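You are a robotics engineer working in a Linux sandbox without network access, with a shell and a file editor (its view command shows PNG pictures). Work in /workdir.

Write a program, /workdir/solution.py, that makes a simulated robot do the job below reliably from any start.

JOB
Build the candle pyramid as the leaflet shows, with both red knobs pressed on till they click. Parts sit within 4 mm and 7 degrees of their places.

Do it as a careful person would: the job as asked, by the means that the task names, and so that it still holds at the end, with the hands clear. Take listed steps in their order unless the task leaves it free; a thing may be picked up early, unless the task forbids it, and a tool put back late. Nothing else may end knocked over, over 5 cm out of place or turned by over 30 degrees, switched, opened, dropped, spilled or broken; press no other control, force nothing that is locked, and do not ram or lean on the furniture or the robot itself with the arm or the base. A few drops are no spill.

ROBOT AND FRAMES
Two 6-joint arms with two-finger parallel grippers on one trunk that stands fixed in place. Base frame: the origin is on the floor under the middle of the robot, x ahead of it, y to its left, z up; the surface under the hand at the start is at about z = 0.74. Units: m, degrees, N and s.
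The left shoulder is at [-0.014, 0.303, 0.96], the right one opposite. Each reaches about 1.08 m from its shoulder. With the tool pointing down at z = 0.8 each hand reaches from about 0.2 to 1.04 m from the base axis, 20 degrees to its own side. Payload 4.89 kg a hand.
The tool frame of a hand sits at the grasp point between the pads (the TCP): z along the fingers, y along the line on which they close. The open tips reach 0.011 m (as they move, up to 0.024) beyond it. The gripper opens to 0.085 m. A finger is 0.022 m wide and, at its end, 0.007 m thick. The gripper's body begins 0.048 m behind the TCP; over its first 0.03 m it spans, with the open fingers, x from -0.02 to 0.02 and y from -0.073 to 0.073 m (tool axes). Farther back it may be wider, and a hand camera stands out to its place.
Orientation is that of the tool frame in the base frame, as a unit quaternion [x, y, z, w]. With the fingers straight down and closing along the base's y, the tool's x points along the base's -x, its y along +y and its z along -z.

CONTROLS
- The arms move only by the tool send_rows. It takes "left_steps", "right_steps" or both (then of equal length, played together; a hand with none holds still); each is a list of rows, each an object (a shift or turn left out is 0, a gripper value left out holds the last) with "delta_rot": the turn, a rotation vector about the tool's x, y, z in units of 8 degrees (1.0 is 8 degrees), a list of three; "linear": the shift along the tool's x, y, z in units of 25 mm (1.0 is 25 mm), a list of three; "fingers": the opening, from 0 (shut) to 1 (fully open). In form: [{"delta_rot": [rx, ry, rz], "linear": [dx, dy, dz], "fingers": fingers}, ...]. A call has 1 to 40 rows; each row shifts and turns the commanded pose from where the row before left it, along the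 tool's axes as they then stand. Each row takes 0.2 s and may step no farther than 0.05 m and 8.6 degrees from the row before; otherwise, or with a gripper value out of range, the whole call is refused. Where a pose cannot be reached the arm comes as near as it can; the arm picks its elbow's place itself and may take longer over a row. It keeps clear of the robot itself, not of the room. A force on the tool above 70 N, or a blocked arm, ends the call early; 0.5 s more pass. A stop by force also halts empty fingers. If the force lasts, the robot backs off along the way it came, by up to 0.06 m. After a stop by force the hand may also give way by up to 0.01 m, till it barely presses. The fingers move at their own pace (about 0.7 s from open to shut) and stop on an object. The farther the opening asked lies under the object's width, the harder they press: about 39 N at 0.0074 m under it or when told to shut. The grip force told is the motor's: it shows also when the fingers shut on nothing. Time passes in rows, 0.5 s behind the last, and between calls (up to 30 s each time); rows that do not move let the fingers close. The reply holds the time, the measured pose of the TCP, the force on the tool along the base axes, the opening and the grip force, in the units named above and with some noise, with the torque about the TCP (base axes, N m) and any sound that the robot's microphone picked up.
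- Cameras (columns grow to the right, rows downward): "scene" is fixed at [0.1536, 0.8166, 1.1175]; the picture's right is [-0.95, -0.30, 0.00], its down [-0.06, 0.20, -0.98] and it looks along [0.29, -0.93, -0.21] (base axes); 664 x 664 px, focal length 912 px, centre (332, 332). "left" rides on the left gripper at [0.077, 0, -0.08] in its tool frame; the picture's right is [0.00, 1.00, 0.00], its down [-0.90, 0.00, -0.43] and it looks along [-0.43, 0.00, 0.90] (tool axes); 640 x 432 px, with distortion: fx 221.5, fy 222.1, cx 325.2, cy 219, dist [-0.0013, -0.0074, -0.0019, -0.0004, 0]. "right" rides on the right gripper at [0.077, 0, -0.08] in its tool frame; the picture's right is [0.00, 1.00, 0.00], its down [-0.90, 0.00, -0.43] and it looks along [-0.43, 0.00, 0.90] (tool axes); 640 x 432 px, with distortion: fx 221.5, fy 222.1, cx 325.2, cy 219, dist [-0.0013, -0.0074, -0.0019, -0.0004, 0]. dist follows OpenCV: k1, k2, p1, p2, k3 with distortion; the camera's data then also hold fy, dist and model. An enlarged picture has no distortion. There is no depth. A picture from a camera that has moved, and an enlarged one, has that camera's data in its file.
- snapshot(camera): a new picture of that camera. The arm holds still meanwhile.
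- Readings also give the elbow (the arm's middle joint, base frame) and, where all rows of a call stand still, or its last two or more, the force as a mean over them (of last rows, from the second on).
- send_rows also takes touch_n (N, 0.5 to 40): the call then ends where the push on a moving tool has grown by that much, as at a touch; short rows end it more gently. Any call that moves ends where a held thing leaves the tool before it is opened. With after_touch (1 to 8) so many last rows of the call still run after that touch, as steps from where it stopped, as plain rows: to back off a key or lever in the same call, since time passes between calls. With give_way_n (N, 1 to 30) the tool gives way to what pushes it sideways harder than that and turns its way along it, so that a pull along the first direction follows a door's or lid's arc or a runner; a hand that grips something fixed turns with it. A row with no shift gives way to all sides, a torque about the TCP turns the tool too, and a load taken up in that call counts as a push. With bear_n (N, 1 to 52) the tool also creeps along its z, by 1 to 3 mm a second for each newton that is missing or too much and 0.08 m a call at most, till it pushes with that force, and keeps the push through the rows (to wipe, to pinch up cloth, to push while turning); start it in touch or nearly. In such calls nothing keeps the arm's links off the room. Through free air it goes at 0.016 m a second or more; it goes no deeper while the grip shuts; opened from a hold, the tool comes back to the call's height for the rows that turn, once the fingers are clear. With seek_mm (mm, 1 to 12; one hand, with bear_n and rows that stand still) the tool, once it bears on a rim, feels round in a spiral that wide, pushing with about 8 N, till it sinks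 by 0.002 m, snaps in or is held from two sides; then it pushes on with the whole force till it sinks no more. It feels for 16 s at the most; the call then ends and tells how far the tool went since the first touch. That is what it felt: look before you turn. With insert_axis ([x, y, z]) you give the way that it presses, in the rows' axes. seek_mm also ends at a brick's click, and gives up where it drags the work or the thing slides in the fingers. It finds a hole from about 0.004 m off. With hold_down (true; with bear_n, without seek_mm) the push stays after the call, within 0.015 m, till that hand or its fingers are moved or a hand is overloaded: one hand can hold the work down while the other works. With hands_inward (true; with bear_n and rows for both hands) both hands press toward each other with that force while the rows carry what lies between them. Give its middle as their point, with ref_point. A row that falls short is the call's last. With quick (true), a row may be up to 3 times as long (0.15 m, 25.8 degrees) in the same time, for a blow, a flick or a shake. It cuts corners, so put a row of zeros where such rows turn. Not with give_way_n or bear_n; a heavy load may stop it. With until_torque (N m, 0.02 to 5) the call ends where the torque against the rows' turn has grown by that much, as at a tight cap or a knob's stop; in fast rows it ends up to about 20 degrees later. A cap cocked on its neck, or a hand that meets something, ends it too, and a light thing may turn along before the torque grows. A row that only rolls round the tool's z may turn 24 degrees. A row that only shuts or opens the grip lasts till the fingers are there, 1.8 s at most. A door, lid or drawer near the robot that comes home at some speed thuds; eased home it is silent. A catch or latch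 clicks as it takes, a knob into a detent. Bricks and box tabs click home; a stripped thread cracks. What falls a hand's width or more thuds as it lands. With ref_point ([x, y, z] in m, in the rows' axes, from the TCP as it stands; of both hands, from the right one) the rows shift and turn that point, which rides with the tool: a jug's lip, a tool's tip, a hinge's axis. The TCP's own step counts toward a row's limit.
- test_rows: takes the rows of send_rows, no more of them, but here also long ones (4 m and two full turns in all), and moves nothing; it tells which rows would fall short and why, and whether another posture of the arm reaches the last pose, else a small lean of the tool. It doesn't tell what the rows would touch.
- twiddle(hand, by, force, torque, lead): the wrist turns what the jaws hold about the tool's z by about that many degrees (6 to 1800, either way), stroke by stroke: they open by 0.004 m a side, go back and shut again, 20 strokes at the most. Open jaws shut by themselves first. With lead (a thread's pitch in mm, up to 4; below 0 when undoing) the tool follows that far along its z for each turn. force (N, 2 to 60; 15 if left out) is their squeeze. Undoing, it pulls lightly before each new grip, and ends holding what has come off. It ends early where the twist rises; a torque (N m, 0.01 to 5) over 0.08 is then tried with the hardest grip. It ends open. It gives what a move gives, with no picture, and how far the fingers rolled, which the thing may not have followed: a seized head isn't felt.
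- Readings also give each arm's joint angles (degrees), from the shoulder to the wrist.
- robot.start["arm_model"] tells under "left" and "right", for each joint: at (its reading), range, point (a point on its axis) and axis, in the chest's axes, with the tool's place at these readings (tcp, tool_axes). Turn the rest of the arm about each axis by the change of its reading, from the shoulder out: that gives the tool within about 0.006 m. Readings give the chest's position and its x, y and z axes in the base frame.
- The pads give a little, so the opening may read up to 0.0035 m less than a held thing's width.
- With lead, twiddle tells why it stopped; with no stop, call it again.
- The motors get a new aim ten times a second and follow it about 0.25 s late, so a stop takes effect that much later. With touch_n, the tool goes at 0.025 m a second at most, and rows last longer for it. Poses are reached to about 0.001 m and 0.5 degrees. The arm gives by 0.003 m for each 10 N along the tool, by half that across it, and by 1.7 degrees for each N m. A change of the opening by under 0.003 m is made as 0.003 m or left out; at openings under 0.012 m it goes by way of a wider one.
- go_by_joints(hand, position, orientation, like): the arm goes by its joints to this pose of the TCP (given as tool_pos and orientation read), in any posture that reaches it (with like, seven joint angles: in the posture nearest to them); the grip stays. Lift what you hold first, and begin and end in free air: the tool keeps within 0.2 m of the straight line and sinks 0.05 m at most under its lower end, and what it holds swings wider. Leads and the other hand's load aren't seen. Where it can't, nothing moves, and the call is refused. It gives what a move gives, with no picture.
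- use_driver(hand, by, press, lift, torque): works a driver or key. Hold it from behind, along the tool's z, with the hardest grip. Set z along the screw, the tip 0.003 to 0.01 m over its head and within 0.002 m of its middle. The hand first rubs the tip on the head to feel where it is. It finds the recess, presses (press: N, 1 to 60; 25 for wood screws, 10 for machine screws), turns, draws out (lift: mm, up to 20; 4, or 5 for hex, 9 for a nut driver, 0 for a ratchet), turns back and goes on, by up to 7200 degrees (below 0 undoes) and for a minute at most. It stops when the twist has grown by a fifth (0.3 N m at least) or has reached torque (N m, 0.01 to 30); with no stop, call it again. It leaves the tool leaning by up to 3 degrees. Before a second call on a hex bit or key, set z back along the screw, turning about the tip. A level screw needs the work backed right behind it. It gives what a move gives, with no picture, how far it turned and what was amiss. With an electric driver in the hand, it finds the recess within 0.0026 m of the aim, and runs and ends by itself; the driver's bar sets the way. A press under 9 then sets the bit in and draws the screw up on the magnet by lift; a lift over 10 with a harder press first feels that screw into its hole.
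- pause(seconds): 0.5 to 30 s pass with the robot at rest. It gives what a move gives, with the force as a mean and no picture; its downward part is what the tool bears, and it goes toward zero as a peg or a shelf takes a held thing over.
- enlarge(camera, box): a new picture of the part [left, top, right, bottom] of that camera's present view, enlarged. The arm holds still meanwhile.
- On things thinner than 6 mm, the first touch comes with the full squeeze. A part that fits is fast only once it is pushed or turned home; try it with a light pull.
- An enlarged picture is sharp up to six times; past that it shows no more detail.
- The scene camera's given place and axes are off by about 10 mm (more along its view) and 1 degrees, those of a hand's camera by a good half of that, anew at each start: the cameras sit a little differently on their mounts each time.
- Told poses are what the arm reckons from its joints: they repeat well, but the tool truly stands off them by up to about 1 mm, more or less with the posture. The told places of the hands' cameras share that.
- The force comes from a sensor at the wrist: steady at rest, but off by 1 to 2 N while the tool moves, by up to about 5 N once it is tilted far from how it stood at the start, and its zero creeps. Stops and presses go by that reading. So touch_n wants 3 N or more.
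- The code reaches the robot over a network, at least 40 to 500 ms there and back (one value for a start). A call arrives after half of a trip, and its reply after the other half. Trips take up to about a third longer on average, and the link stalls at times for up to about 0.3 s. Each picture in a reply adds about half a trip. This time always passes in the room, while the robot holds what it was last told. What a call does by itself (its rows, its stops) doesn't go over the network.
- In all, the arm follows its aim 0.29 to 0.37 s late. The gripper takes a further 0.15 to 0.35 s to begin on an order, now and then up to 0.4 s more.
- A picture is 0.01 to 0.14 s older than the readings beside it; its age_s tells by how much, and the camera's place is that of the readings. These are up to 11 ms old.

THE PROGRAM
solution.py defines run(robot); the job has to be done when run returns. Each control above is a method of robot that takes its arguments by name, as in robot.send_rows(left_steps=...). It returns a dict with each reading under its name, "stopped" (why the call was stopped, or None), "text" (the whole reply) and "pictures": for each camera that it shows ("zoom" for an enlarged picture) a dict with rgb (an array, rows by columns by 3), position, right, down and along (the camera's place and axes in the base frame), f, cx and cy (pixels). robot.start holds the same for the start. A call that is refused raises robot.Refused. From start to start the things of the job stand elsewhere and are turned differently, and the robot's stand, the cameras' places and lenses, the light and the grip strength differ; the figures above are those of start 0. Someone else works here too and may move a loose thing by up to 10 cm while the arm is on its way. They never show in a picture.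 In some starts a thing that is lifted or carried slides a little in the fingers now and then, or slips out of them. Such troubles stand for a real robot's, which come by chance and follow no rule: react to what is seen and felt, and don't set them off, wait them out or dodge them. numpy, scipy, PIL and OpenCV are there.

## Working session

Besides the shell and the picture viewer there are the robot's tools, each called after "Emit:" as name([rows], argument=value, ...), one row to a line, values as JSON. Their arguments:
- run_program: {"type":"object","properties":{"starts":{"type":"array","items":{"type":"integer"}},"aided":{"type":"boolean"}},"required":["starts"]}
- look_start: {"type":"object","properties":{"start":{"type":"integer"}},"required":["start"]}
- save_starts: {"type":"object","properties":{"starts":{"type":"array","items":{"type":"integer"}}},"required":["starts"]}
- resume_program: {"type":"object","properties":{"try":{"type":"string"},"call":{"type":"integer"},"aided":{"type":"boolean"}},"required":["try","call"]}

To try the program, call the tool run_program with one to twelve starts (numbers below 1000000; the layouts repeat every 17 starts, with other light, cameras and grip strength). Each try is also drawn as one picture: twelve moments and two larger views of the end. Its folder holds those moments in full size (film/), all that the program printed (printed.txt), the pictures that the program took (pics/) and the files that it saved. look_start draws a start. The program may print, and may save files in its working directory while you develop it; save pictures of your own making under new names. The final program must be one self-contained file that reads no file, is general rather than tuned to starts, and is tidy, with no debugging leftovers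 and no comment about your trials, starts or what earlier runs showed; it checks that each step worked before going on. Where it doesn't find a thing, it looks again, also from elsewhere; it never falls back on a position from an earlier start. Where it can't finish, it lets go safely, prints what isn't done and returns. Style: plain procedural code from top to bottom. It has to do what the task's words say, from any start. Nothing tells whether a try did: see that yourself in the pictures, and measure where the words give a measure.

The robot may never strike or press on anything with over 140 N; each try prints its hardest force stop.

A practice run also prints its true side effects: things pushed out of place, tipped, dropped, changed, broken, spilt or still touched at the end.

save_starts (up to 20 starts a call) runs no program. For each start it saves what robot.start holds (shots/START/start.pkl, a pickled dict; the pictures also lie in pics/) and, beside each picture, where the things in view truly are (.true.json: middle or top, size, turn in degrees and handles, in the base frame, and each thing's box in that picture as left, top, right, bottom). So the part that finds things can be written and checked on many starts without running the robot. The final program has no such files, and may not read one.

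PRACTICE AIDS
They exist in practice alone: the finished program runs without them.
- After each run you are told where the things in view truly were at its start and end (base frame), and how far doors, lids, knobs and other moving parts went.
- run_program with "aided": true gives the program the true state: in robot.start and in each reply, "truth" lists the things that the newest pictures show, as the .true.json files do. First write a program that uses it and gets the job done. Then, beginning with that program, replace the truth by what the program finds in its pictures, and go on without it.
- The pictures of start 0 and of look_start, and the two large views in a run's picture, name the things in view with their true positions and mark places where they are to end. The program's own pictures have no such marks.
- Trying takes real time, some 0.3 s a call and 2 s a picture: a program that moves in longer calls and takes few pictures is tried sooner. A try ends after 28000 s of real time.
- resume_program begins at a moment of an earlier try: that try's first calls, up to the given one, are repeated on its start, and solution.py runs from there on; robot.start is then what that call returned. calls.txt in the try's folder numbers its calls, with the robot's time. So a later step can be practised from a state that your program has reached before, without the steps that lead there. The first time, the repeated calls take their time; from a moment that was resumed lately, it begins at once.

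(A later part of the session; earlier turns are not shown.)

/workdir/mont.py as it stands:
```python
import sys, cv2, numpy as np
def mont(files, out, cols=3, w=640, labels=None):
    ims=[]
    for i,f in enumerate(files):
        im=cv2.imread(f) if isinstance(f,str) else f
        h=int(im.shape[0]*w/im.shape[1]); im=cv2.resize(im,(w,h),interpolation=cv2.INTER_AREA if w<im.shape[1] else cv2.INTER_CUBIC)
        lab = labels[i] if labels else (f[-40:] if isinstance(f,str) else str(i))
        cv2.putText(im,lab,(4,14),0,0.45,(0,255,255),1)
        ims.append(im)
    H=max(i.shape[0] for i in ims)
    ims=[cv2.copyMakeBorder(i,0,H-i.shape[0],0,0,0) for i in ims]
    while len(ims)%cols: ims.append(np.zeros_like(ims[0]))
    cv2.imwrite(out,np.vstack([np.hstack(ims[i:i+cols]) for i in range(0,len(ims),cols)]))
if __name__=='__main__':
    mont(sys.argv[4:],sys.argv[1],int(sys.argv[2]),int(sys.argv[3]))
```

View /workdir/v/a.png

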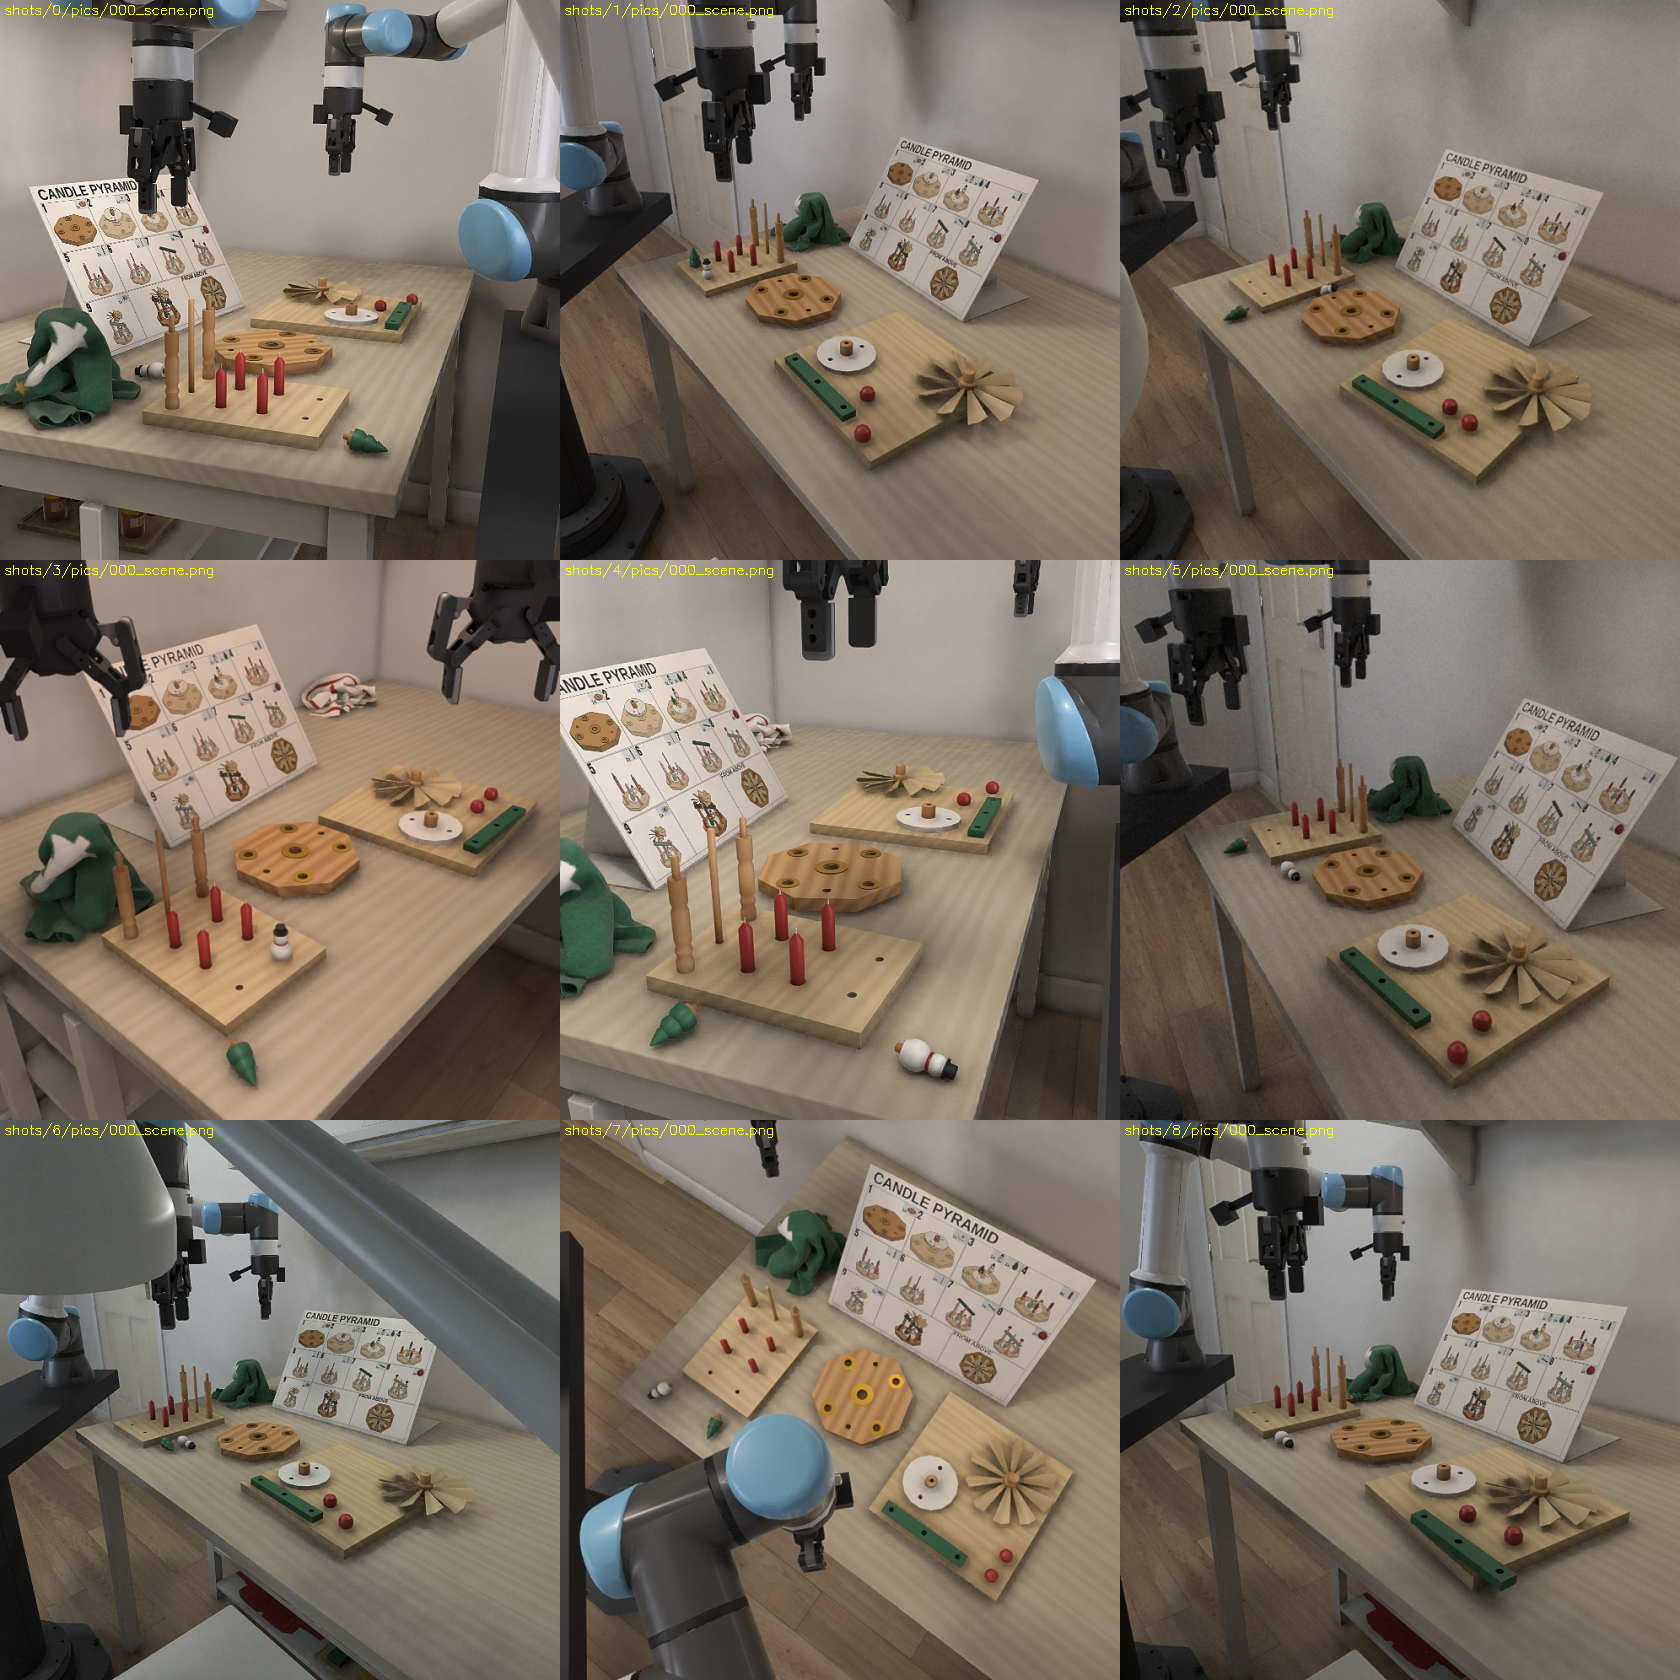

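View /workdir/v/b.png

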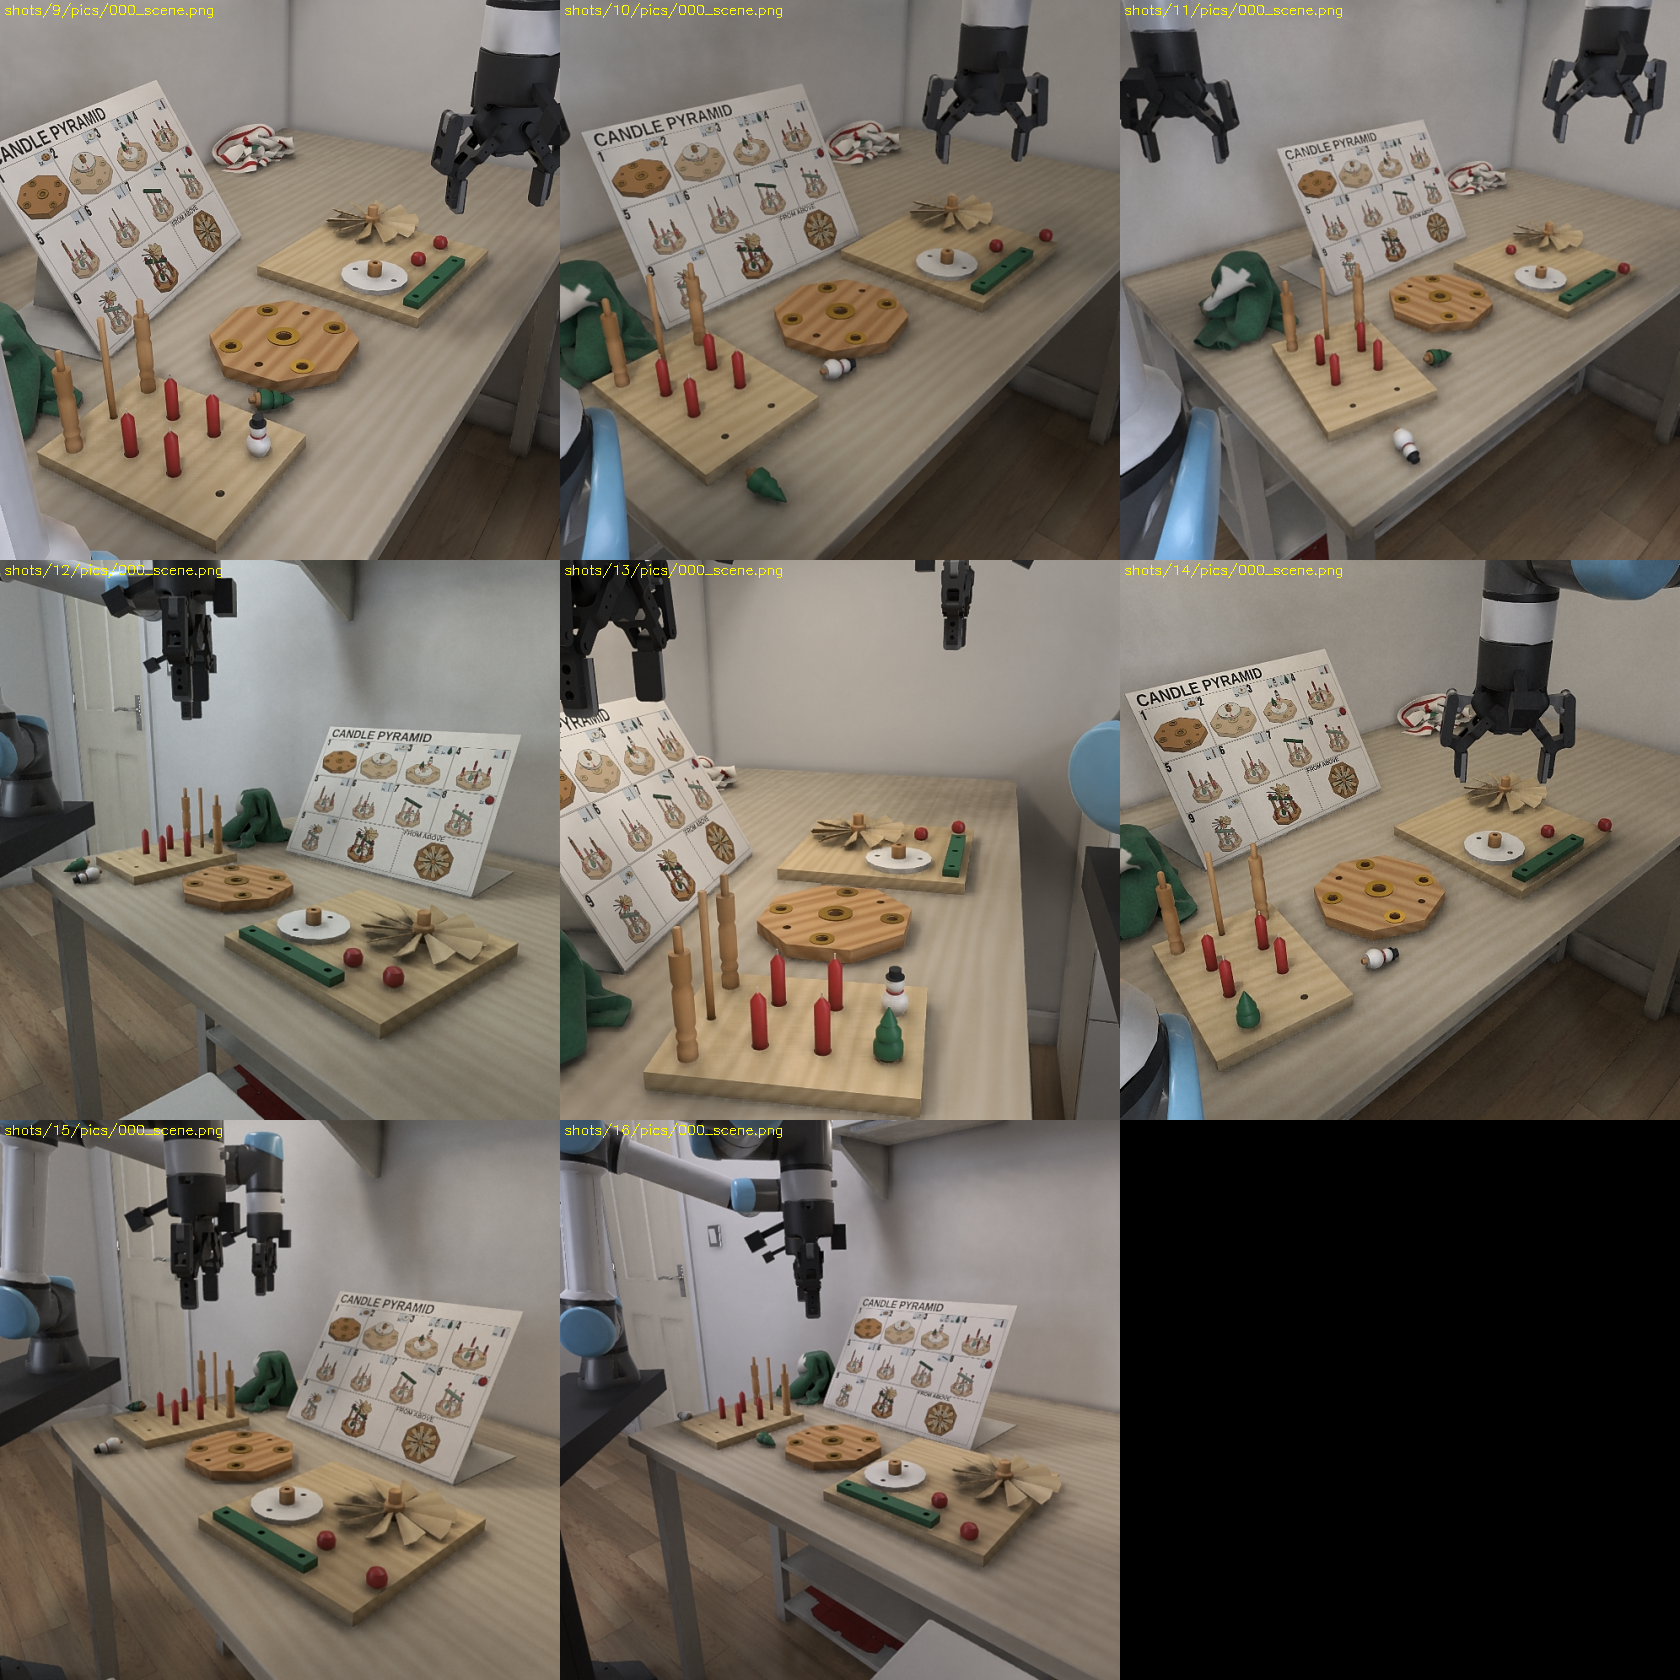

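```bash
cd /workdir; cat > solution.py <<'EOF'
def run(robot):
    for box in ([315,45,645,345],[350,80,460,190],[430,115,540,225],[500,155,610,265],[325,145,435,255],[410,185,520,295],[480,205,590,315],[305,175,415,285],[365,200,465,300],[440,240,540,340],[290,260,430,400],[385,390,495,500],[470,370,600,500],[460,490,570,600],[90,290,220,420]):
        r = robot.enlarge(camera='scene', box=box)
    print(r['text'])
EOF
```

```text
(no output)
```

Emit:
run_program(starts=[7])

```text
start 7: the program ran to its end; ended at 7 s after 15 calls; force stops 0; side effects: none; picture: runs/003_start7/film.png
truly, at the start (base frame, m): pyramid base middle [0.715, 0.106, 0.751], turned 58.0 degrees; thin candle middle [0.464, 0.242, 0.778], turned -45.0 degrees; thin candle middle [0.514, 0.193, 0.778], turned -45.0 degrees; thin candle middle [0.504, 0.282, 0.778], turned -45.0 degrees; thin candle middle [0.553, 0.232, 0.778], turned -45.0 degrees; turned pillar middle [0.526, 0.34, 0.814], turned -45.0 degrees; turned pillar middle [0.611, 0.255, 0.814], turned -45.0 degrees; wooden tree middle [0.42, 0.09, 0.751], turned 155.0 degrees; wooden snowman middle [0.321, 0.182, 0.752], turned 13.0 degrees; thin spindle middle [0.569, 0.297, 0.817], turned -45.0 degrees; white turntable middle [0.81, -0.085, 0.767], turned -45.0 degrees; green beam middle [0.78, -0.172, 0.764], turned -45.0 degrees; vane wheel middle [0.955, -0.104, 0.778], turned -45.0 degrees; round knob middle [0.916, -0.233, 0.768], turned 111.0 degrees; round knob middle [0.882, -0.261, 0.768], turned 32.0 degrees; green t-shirt middle [0.65, 0.451, 0.775], its own corners (two of the hem, then the upper outer ends) [[0.596, 0.367, 0.742], [0.669, 0.421, 0.741], [0.75, 0.452, 0.741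], [0.556, 0.496, 0.741]], the middle of its top edge [0.691, 0.548, 0.748], 22% lying open
truly, at the end (base frame, m): pyramid base middle [0.715, 0.106, 0.751], turned 58.0 degrees; thin candle middle [0.464, 0.242, 0.778], turned -45.0 degrees; thin candle middle [0.514, 0.193, 0.778], turned -45.0 degrees; thin candle middle [0.504, 0.282, 0.778], turned -45.0 degrees; thin candle middle [0.553, 0.232, 0.778], turned -45.0 degrees; turned pillar middle [0.526, 0.34, 0.814], turned -45.0 degrees; turned pillar middle [0.611, 0.255, 0.814], turned -45.0 degrees; wooden tree middle [0.42, 0.09, 0.751], turned 155.0 degrees; wooden snowman middle [0.321, 0.182, 0.752], turned 13.0 degrees; thin spindle middle [0.569, 0.297, 0.817], turned -45.0 degrees; white turntable middle [0.81, -0.085, 0.767], turned -45.0 degrees; green beam middle [0.78, -0.172, 0.764], turned -45.0 degrees; vane wheel middle [0.955, -0.104, 0.778], turned -45.0 degrees; round knob middle [0.916, -0.233, 0.768], turned 111.0 degrees; round knob middle [0.882, -0.261, 0.768], turned 32.0 degrees; green t-shirt middle [0.65, 0.451, 0.775], its own corners (two of the hem, then the upper outer ends) [[0.596, 0.367, 0.742], [0.669, 0.421, 0.741], [0.75, 0.452, 0.741], [0.556, 0.496, 0.741]], the middle of its top edge [0.691, 0.548, 0.748], 22% lying open
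5.11 times; it has an f, cx and cy of its own
```

```bash
cd /workdir; d=$(ls -d runs/*start7|tail -1); python3 mont.py v/a.png 3 640 $d/pics/00{2,3,4,5,6,7,8,9}_zoom.png $d/pics/010_zoom.png;  python3 mont.py v/b.png 3 640 $d/pics/001_zoom.png $d/pics/01{1,2,3,4,5}_zoom.png
```

```text
[ WARN:0@0.051] global loadsave.cpp:275 findDecoder imread_('runs/003_start7/pics/013_zoom.png'): can't open/read file: check file path/integrity
Traceback (most recent call last):
  File "/workdir/mont.py", line 15, in <module>
    mont(sys.argv[4:],sys.argv[1],int(sys.argv[2]),int(sys.argv[3]))
    ~~~~^^^^^^^^^^^^^^^^^^^^^^^^^^^^^^^^^^^^^^^^^^^^^^^^^^^^^^^^^^^^
  File "/workdir/mont.py", line 6, in mont
    h=int(im.shape[0]*w/im.shape[1]); im=cv2.resize(im,(w,h),interpolation=cv2.INTER_AREA if w<im.shape[1] else cv2.INTER_CUBIC)
          ^^^^^^^^
AttributeError: 'NoneType' object has no attribute 'shape'
```

View /workdir/v/a.png

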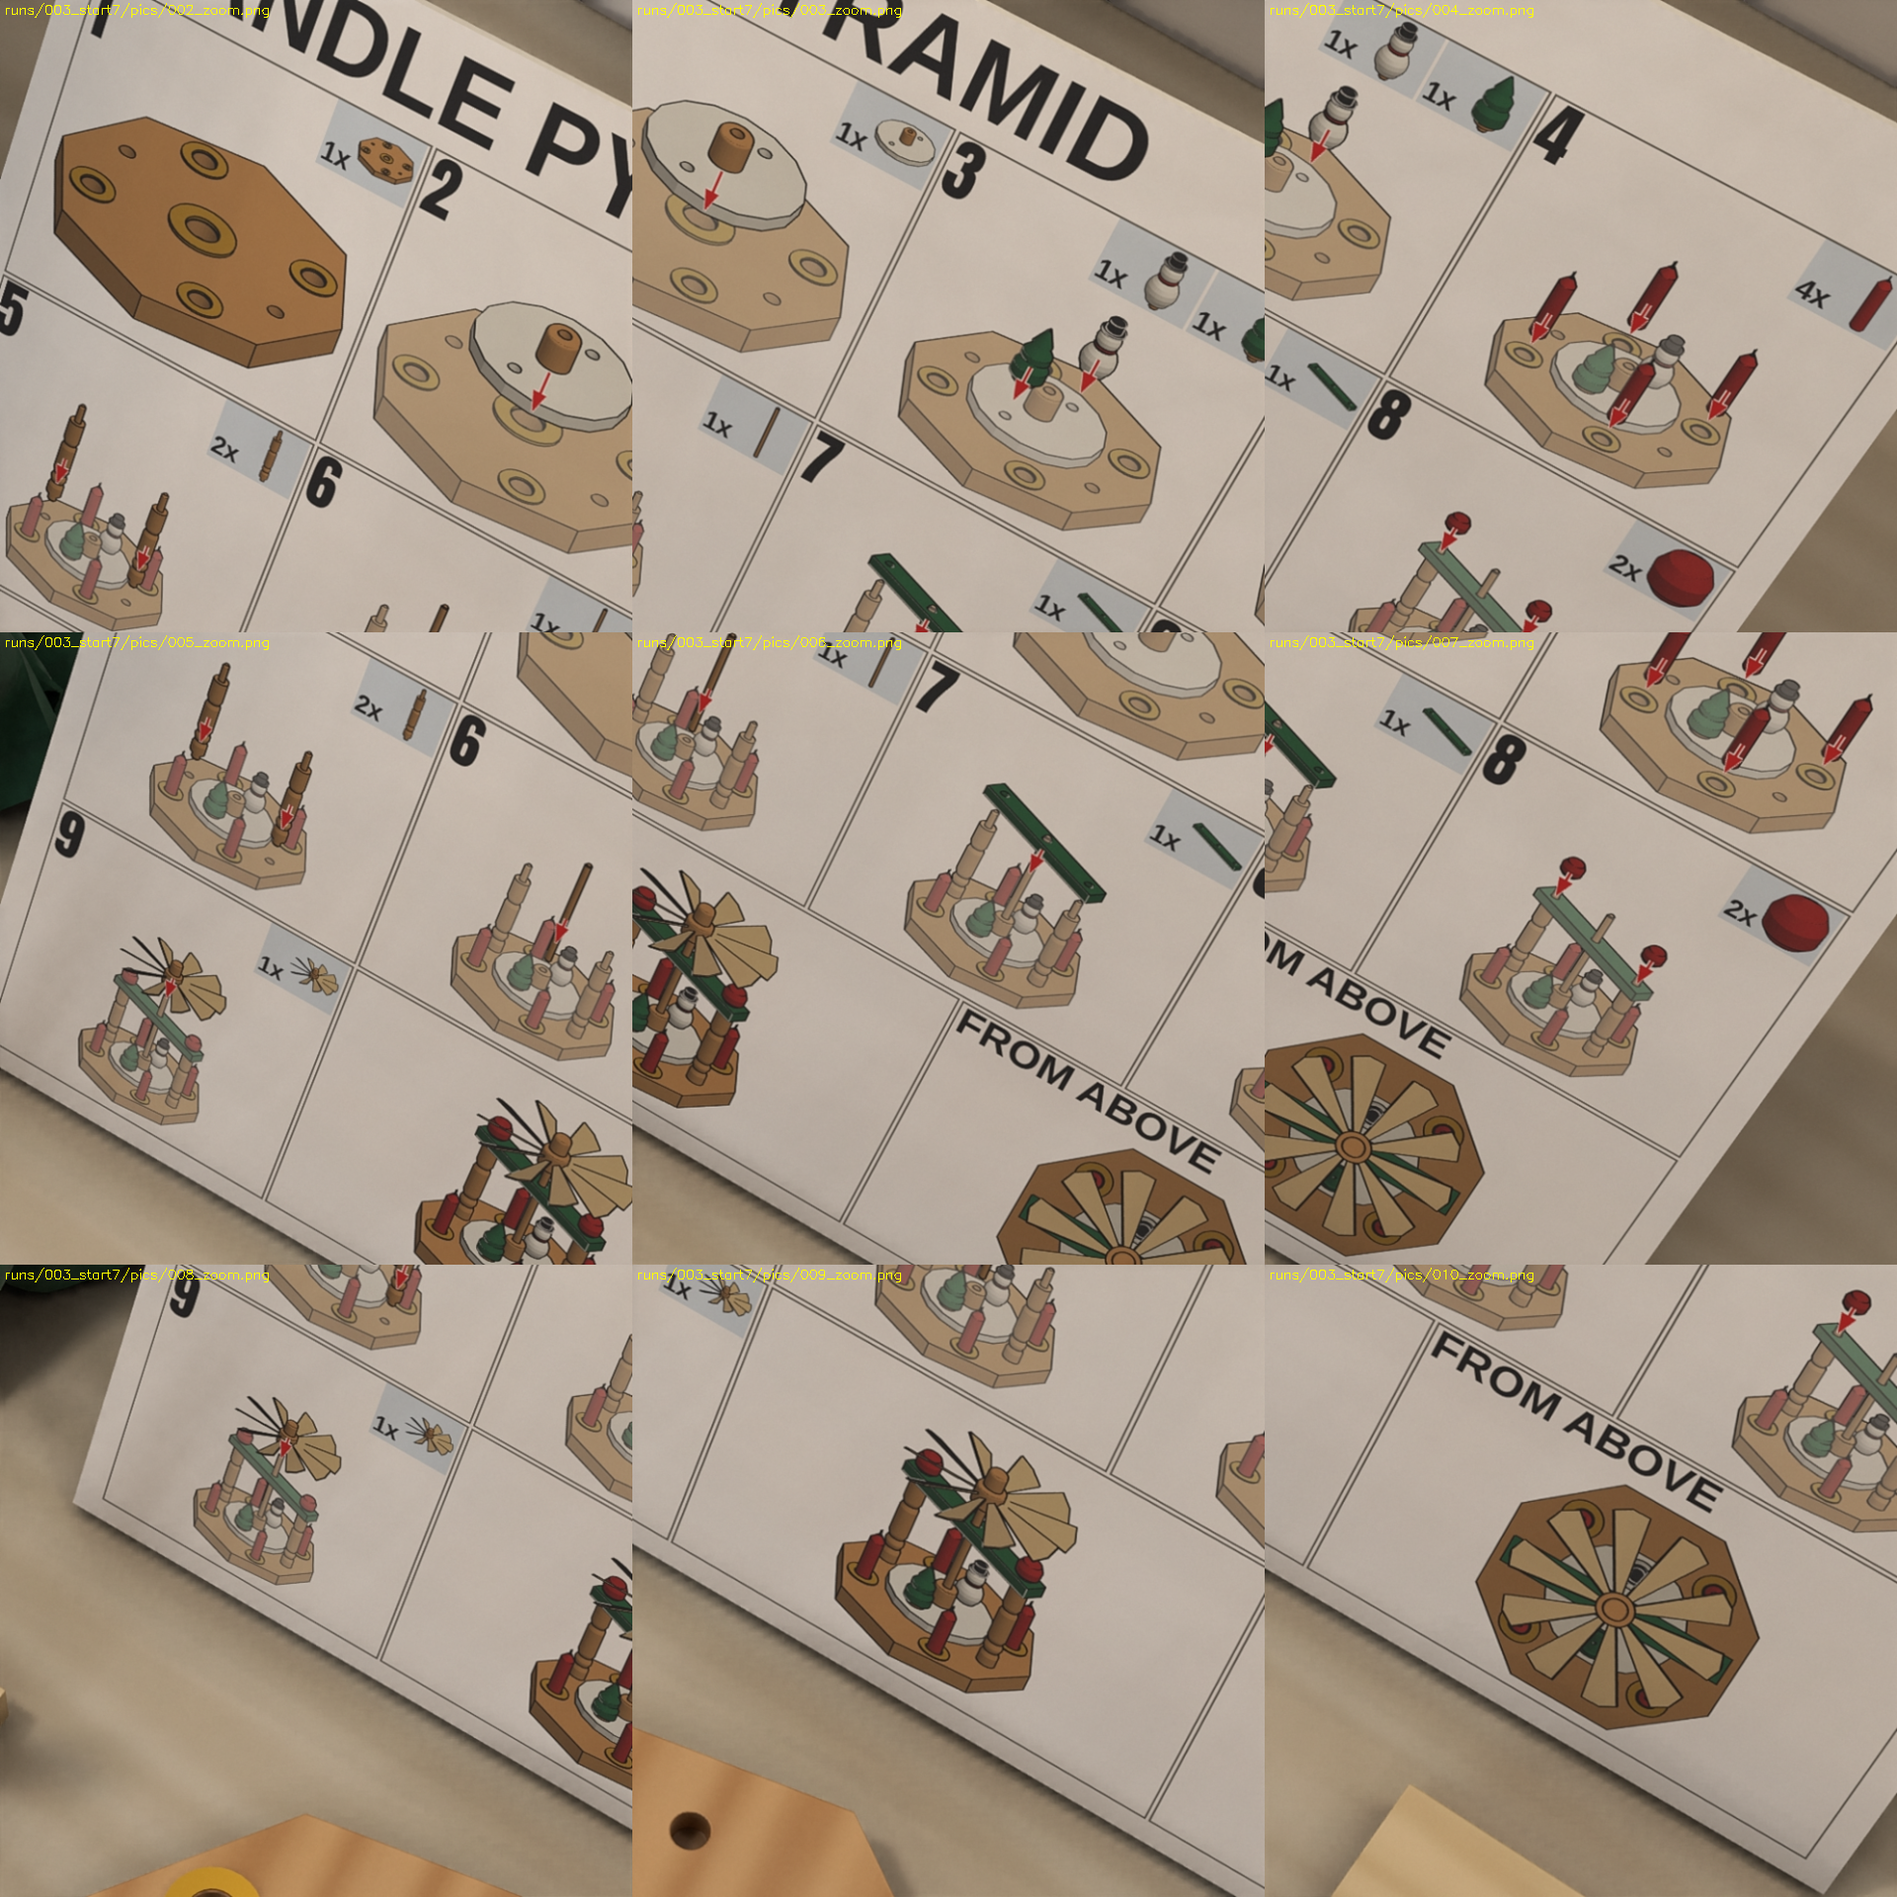

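View /workdir/v/b.png

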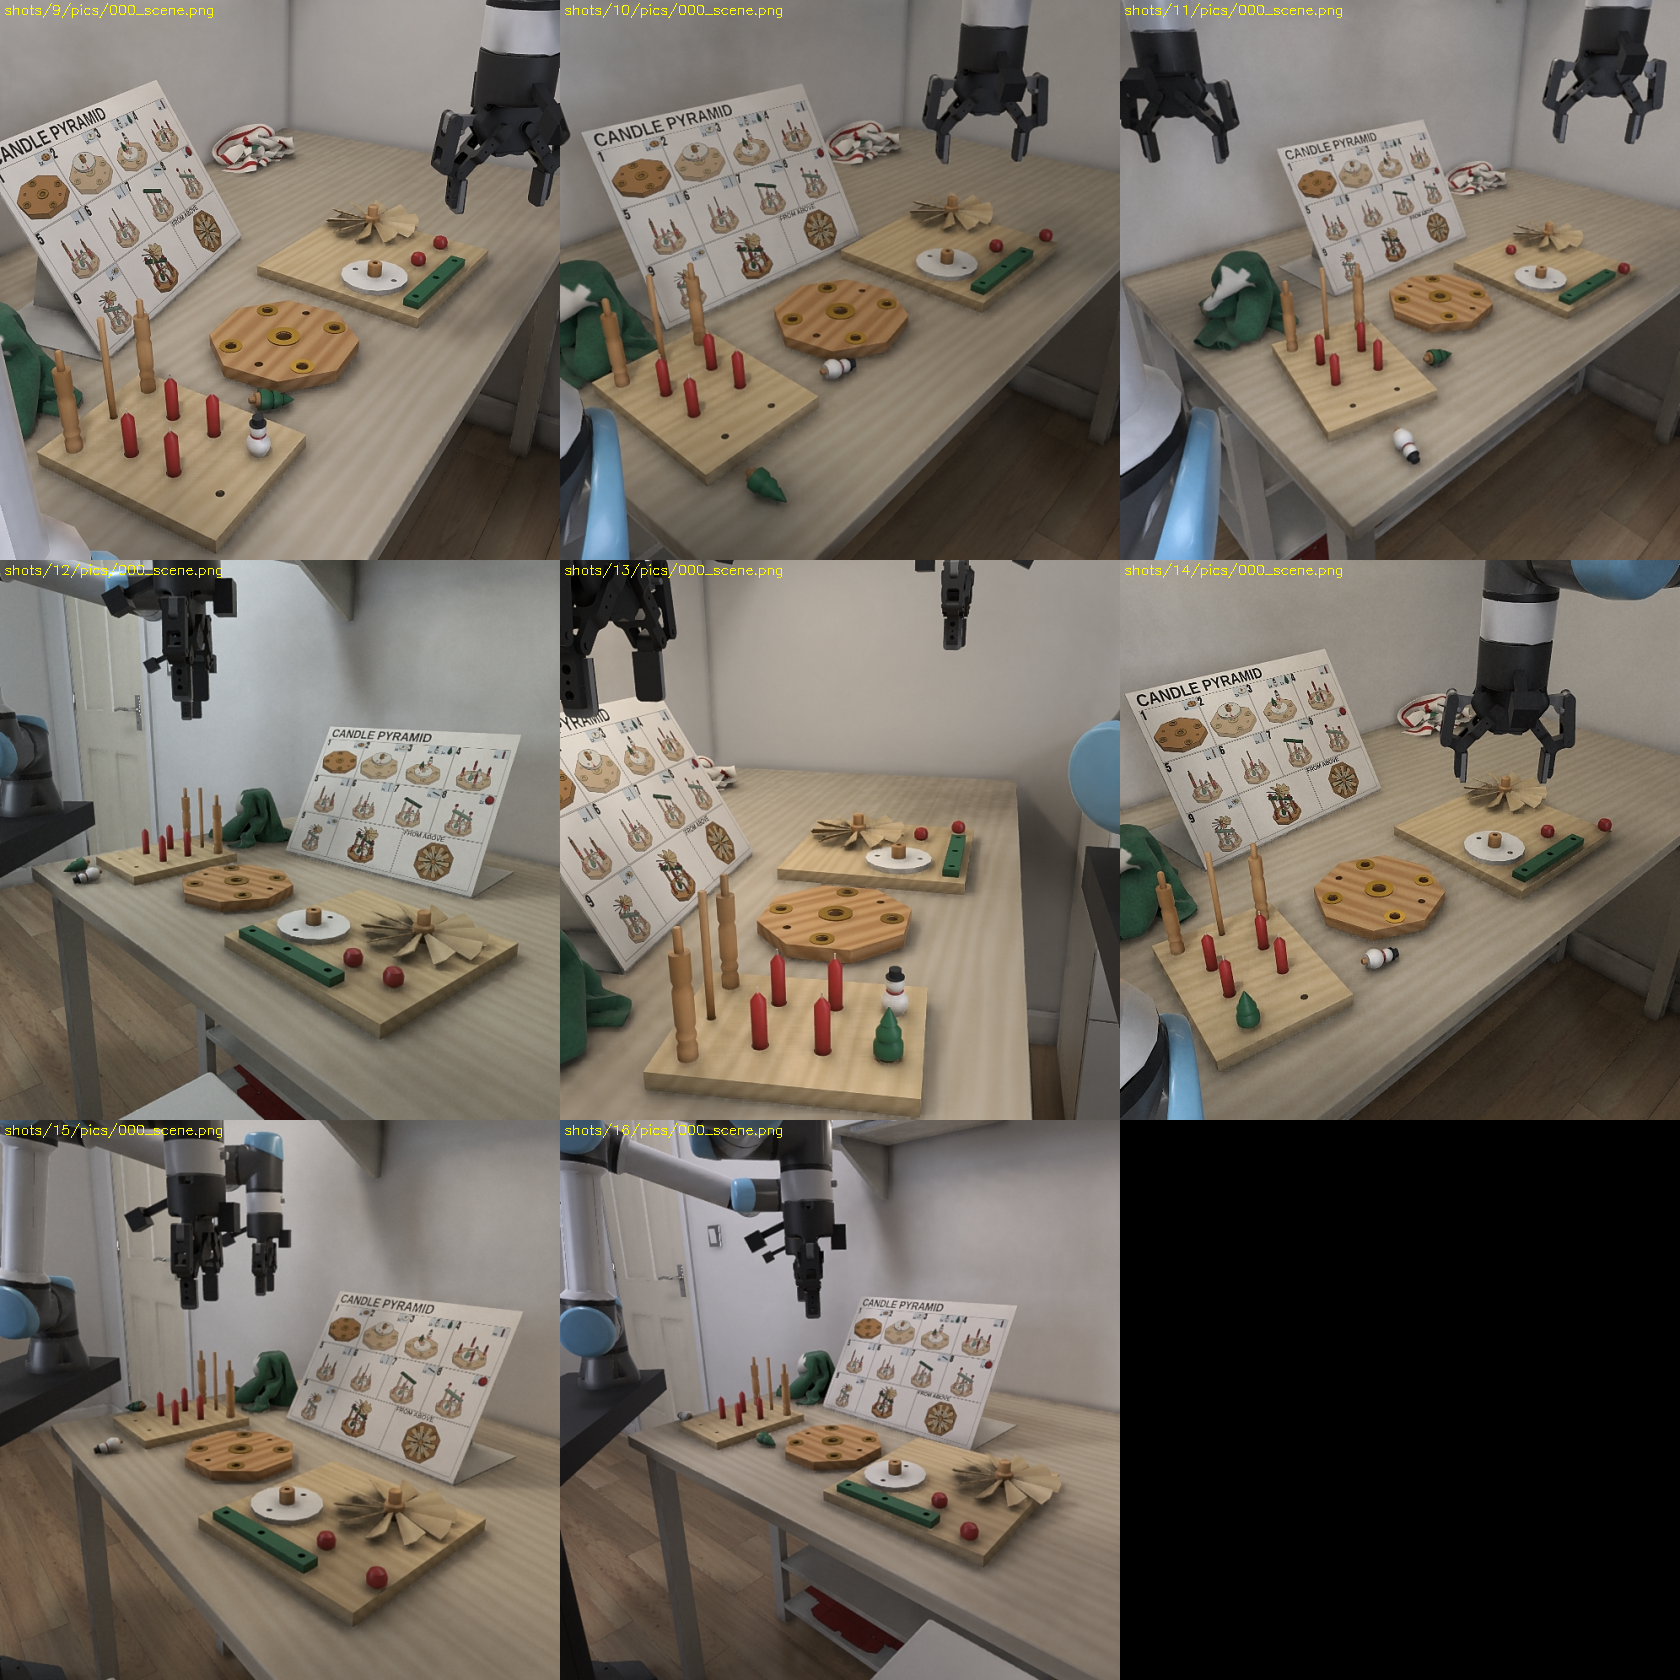

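```bash
cd /workdir; ls runs/003_start7/pics; cat runs/003_start7/pics/012_zoom.json; d=runs/003_start7; python3 mont.py v/b.png 3 640 $d/pics/001_zoom.png $d/pics/01{1,2}_zoom.png; df -h /workdir; python3 -c "import cv2,scipy,numpy;print(cv2.__version__,scipy.__version__,numpy.__version__)"; pip list 2>/dev/null
```

```text
000_left.json
000_left.png
000_right.json
000_right.png
000_scene.json
000_scene.png
001_zoom.json
001_zoom.png
002_zoom.json
002_zoom.png
003_zoom.json
003_zoom.png
004_zoom.json
004_zoom.png
005_zoom.json
005_zoom.png
006_zoom.json
006_zoom.png
007_zoom.json
007_zoom.png
008_zoom.json
008_zoom.png
009_zoom.json
009_zoom.png
010_zoom.json
010_zoom.png
011_zoom.json
011_zoom.png
012_zoom.json
012_zoom.png
014_zoom.json
014_zoom.png
015_zoom.json
015_zoom.png
016_zoom.json
016_zoom.png
{"position": [0.6262, -0.2208, 1.7747], "right": [0.9844, -0.1761, 0.0], "down": [-0.1676, -0.9368, -0.307], "along": [0.0541, 0.3022, -0.9517], "f": 3865.3, "cx": -319.9, "cy": -350.1, "age_s": 0.043}Filesystem      Size  Used Avail Use% Mounted on
/dev/vda        252G  1.5G   80G   2% /
4.12.0 1.16.1 2.3.5
```

View /workdir/v/b.png

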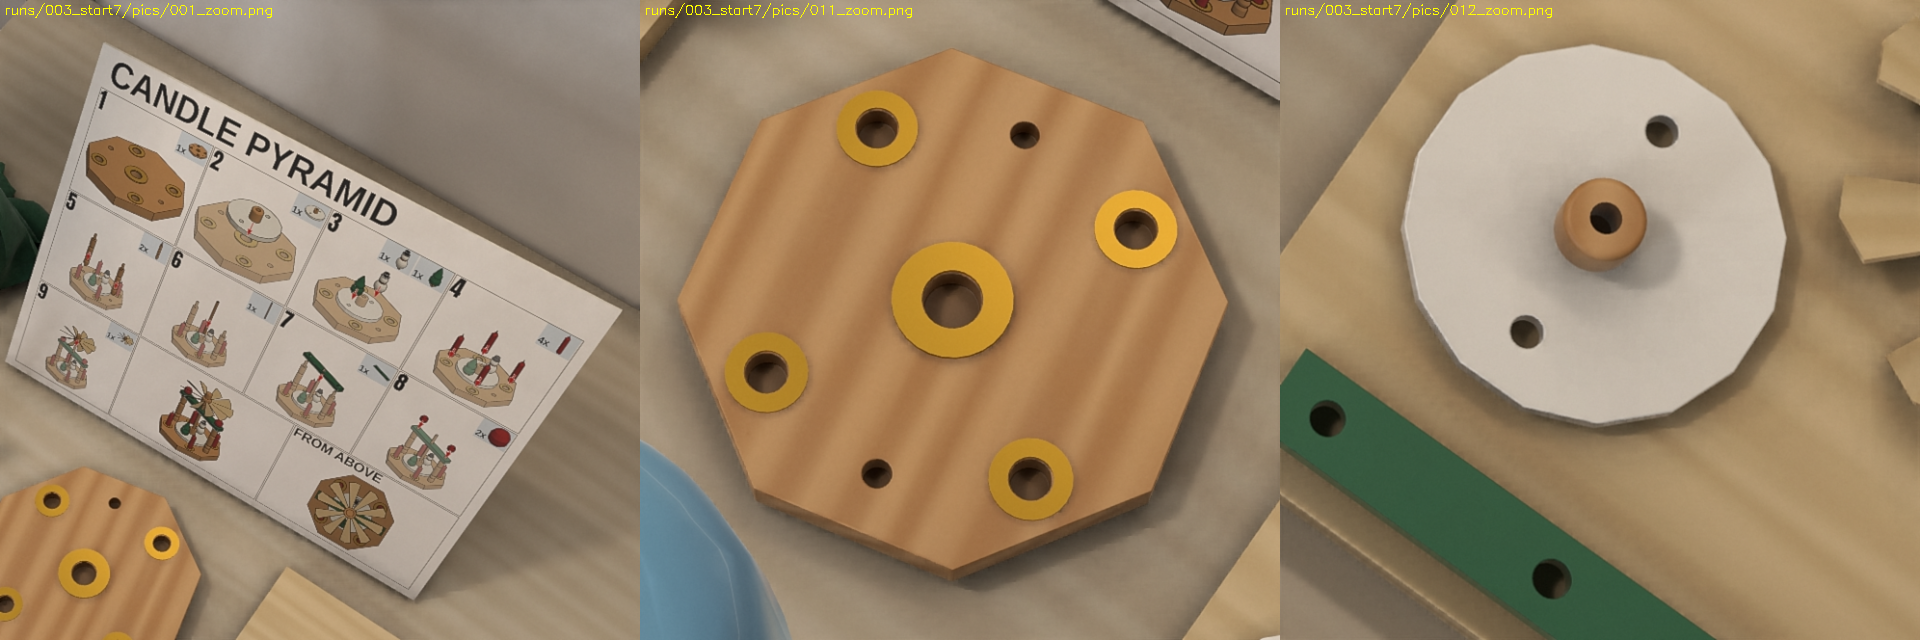

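Emit:
save_starts(starts=[17,19,25,36,1002,5007])

```text
shots/17: start.pkl, pics/000_scene.true.json, pics/000_right.true.json, pics/000_left.true.json
shots/19: start.pkl, pics/000_scene.true.json, pics/000_right.true.json, pics/000_left.true.json
shots/25: start.pkl, pics/000_scene.true.json, pics/000_right.true.json, pics/000_left.true.json
shots/36: start.pkl, pics/000_scene.true.json, pics/000_right.true.json, pics/000_left.true.json
shots/1002: start.pkl, pics/000_scene.true.json, pics/000_right.true.json, pics/000_left.true.json
shots/5007: start.pkl, pics/000_scene.true.json, pics/000_right.true.json, pics/000_left.true.json
```

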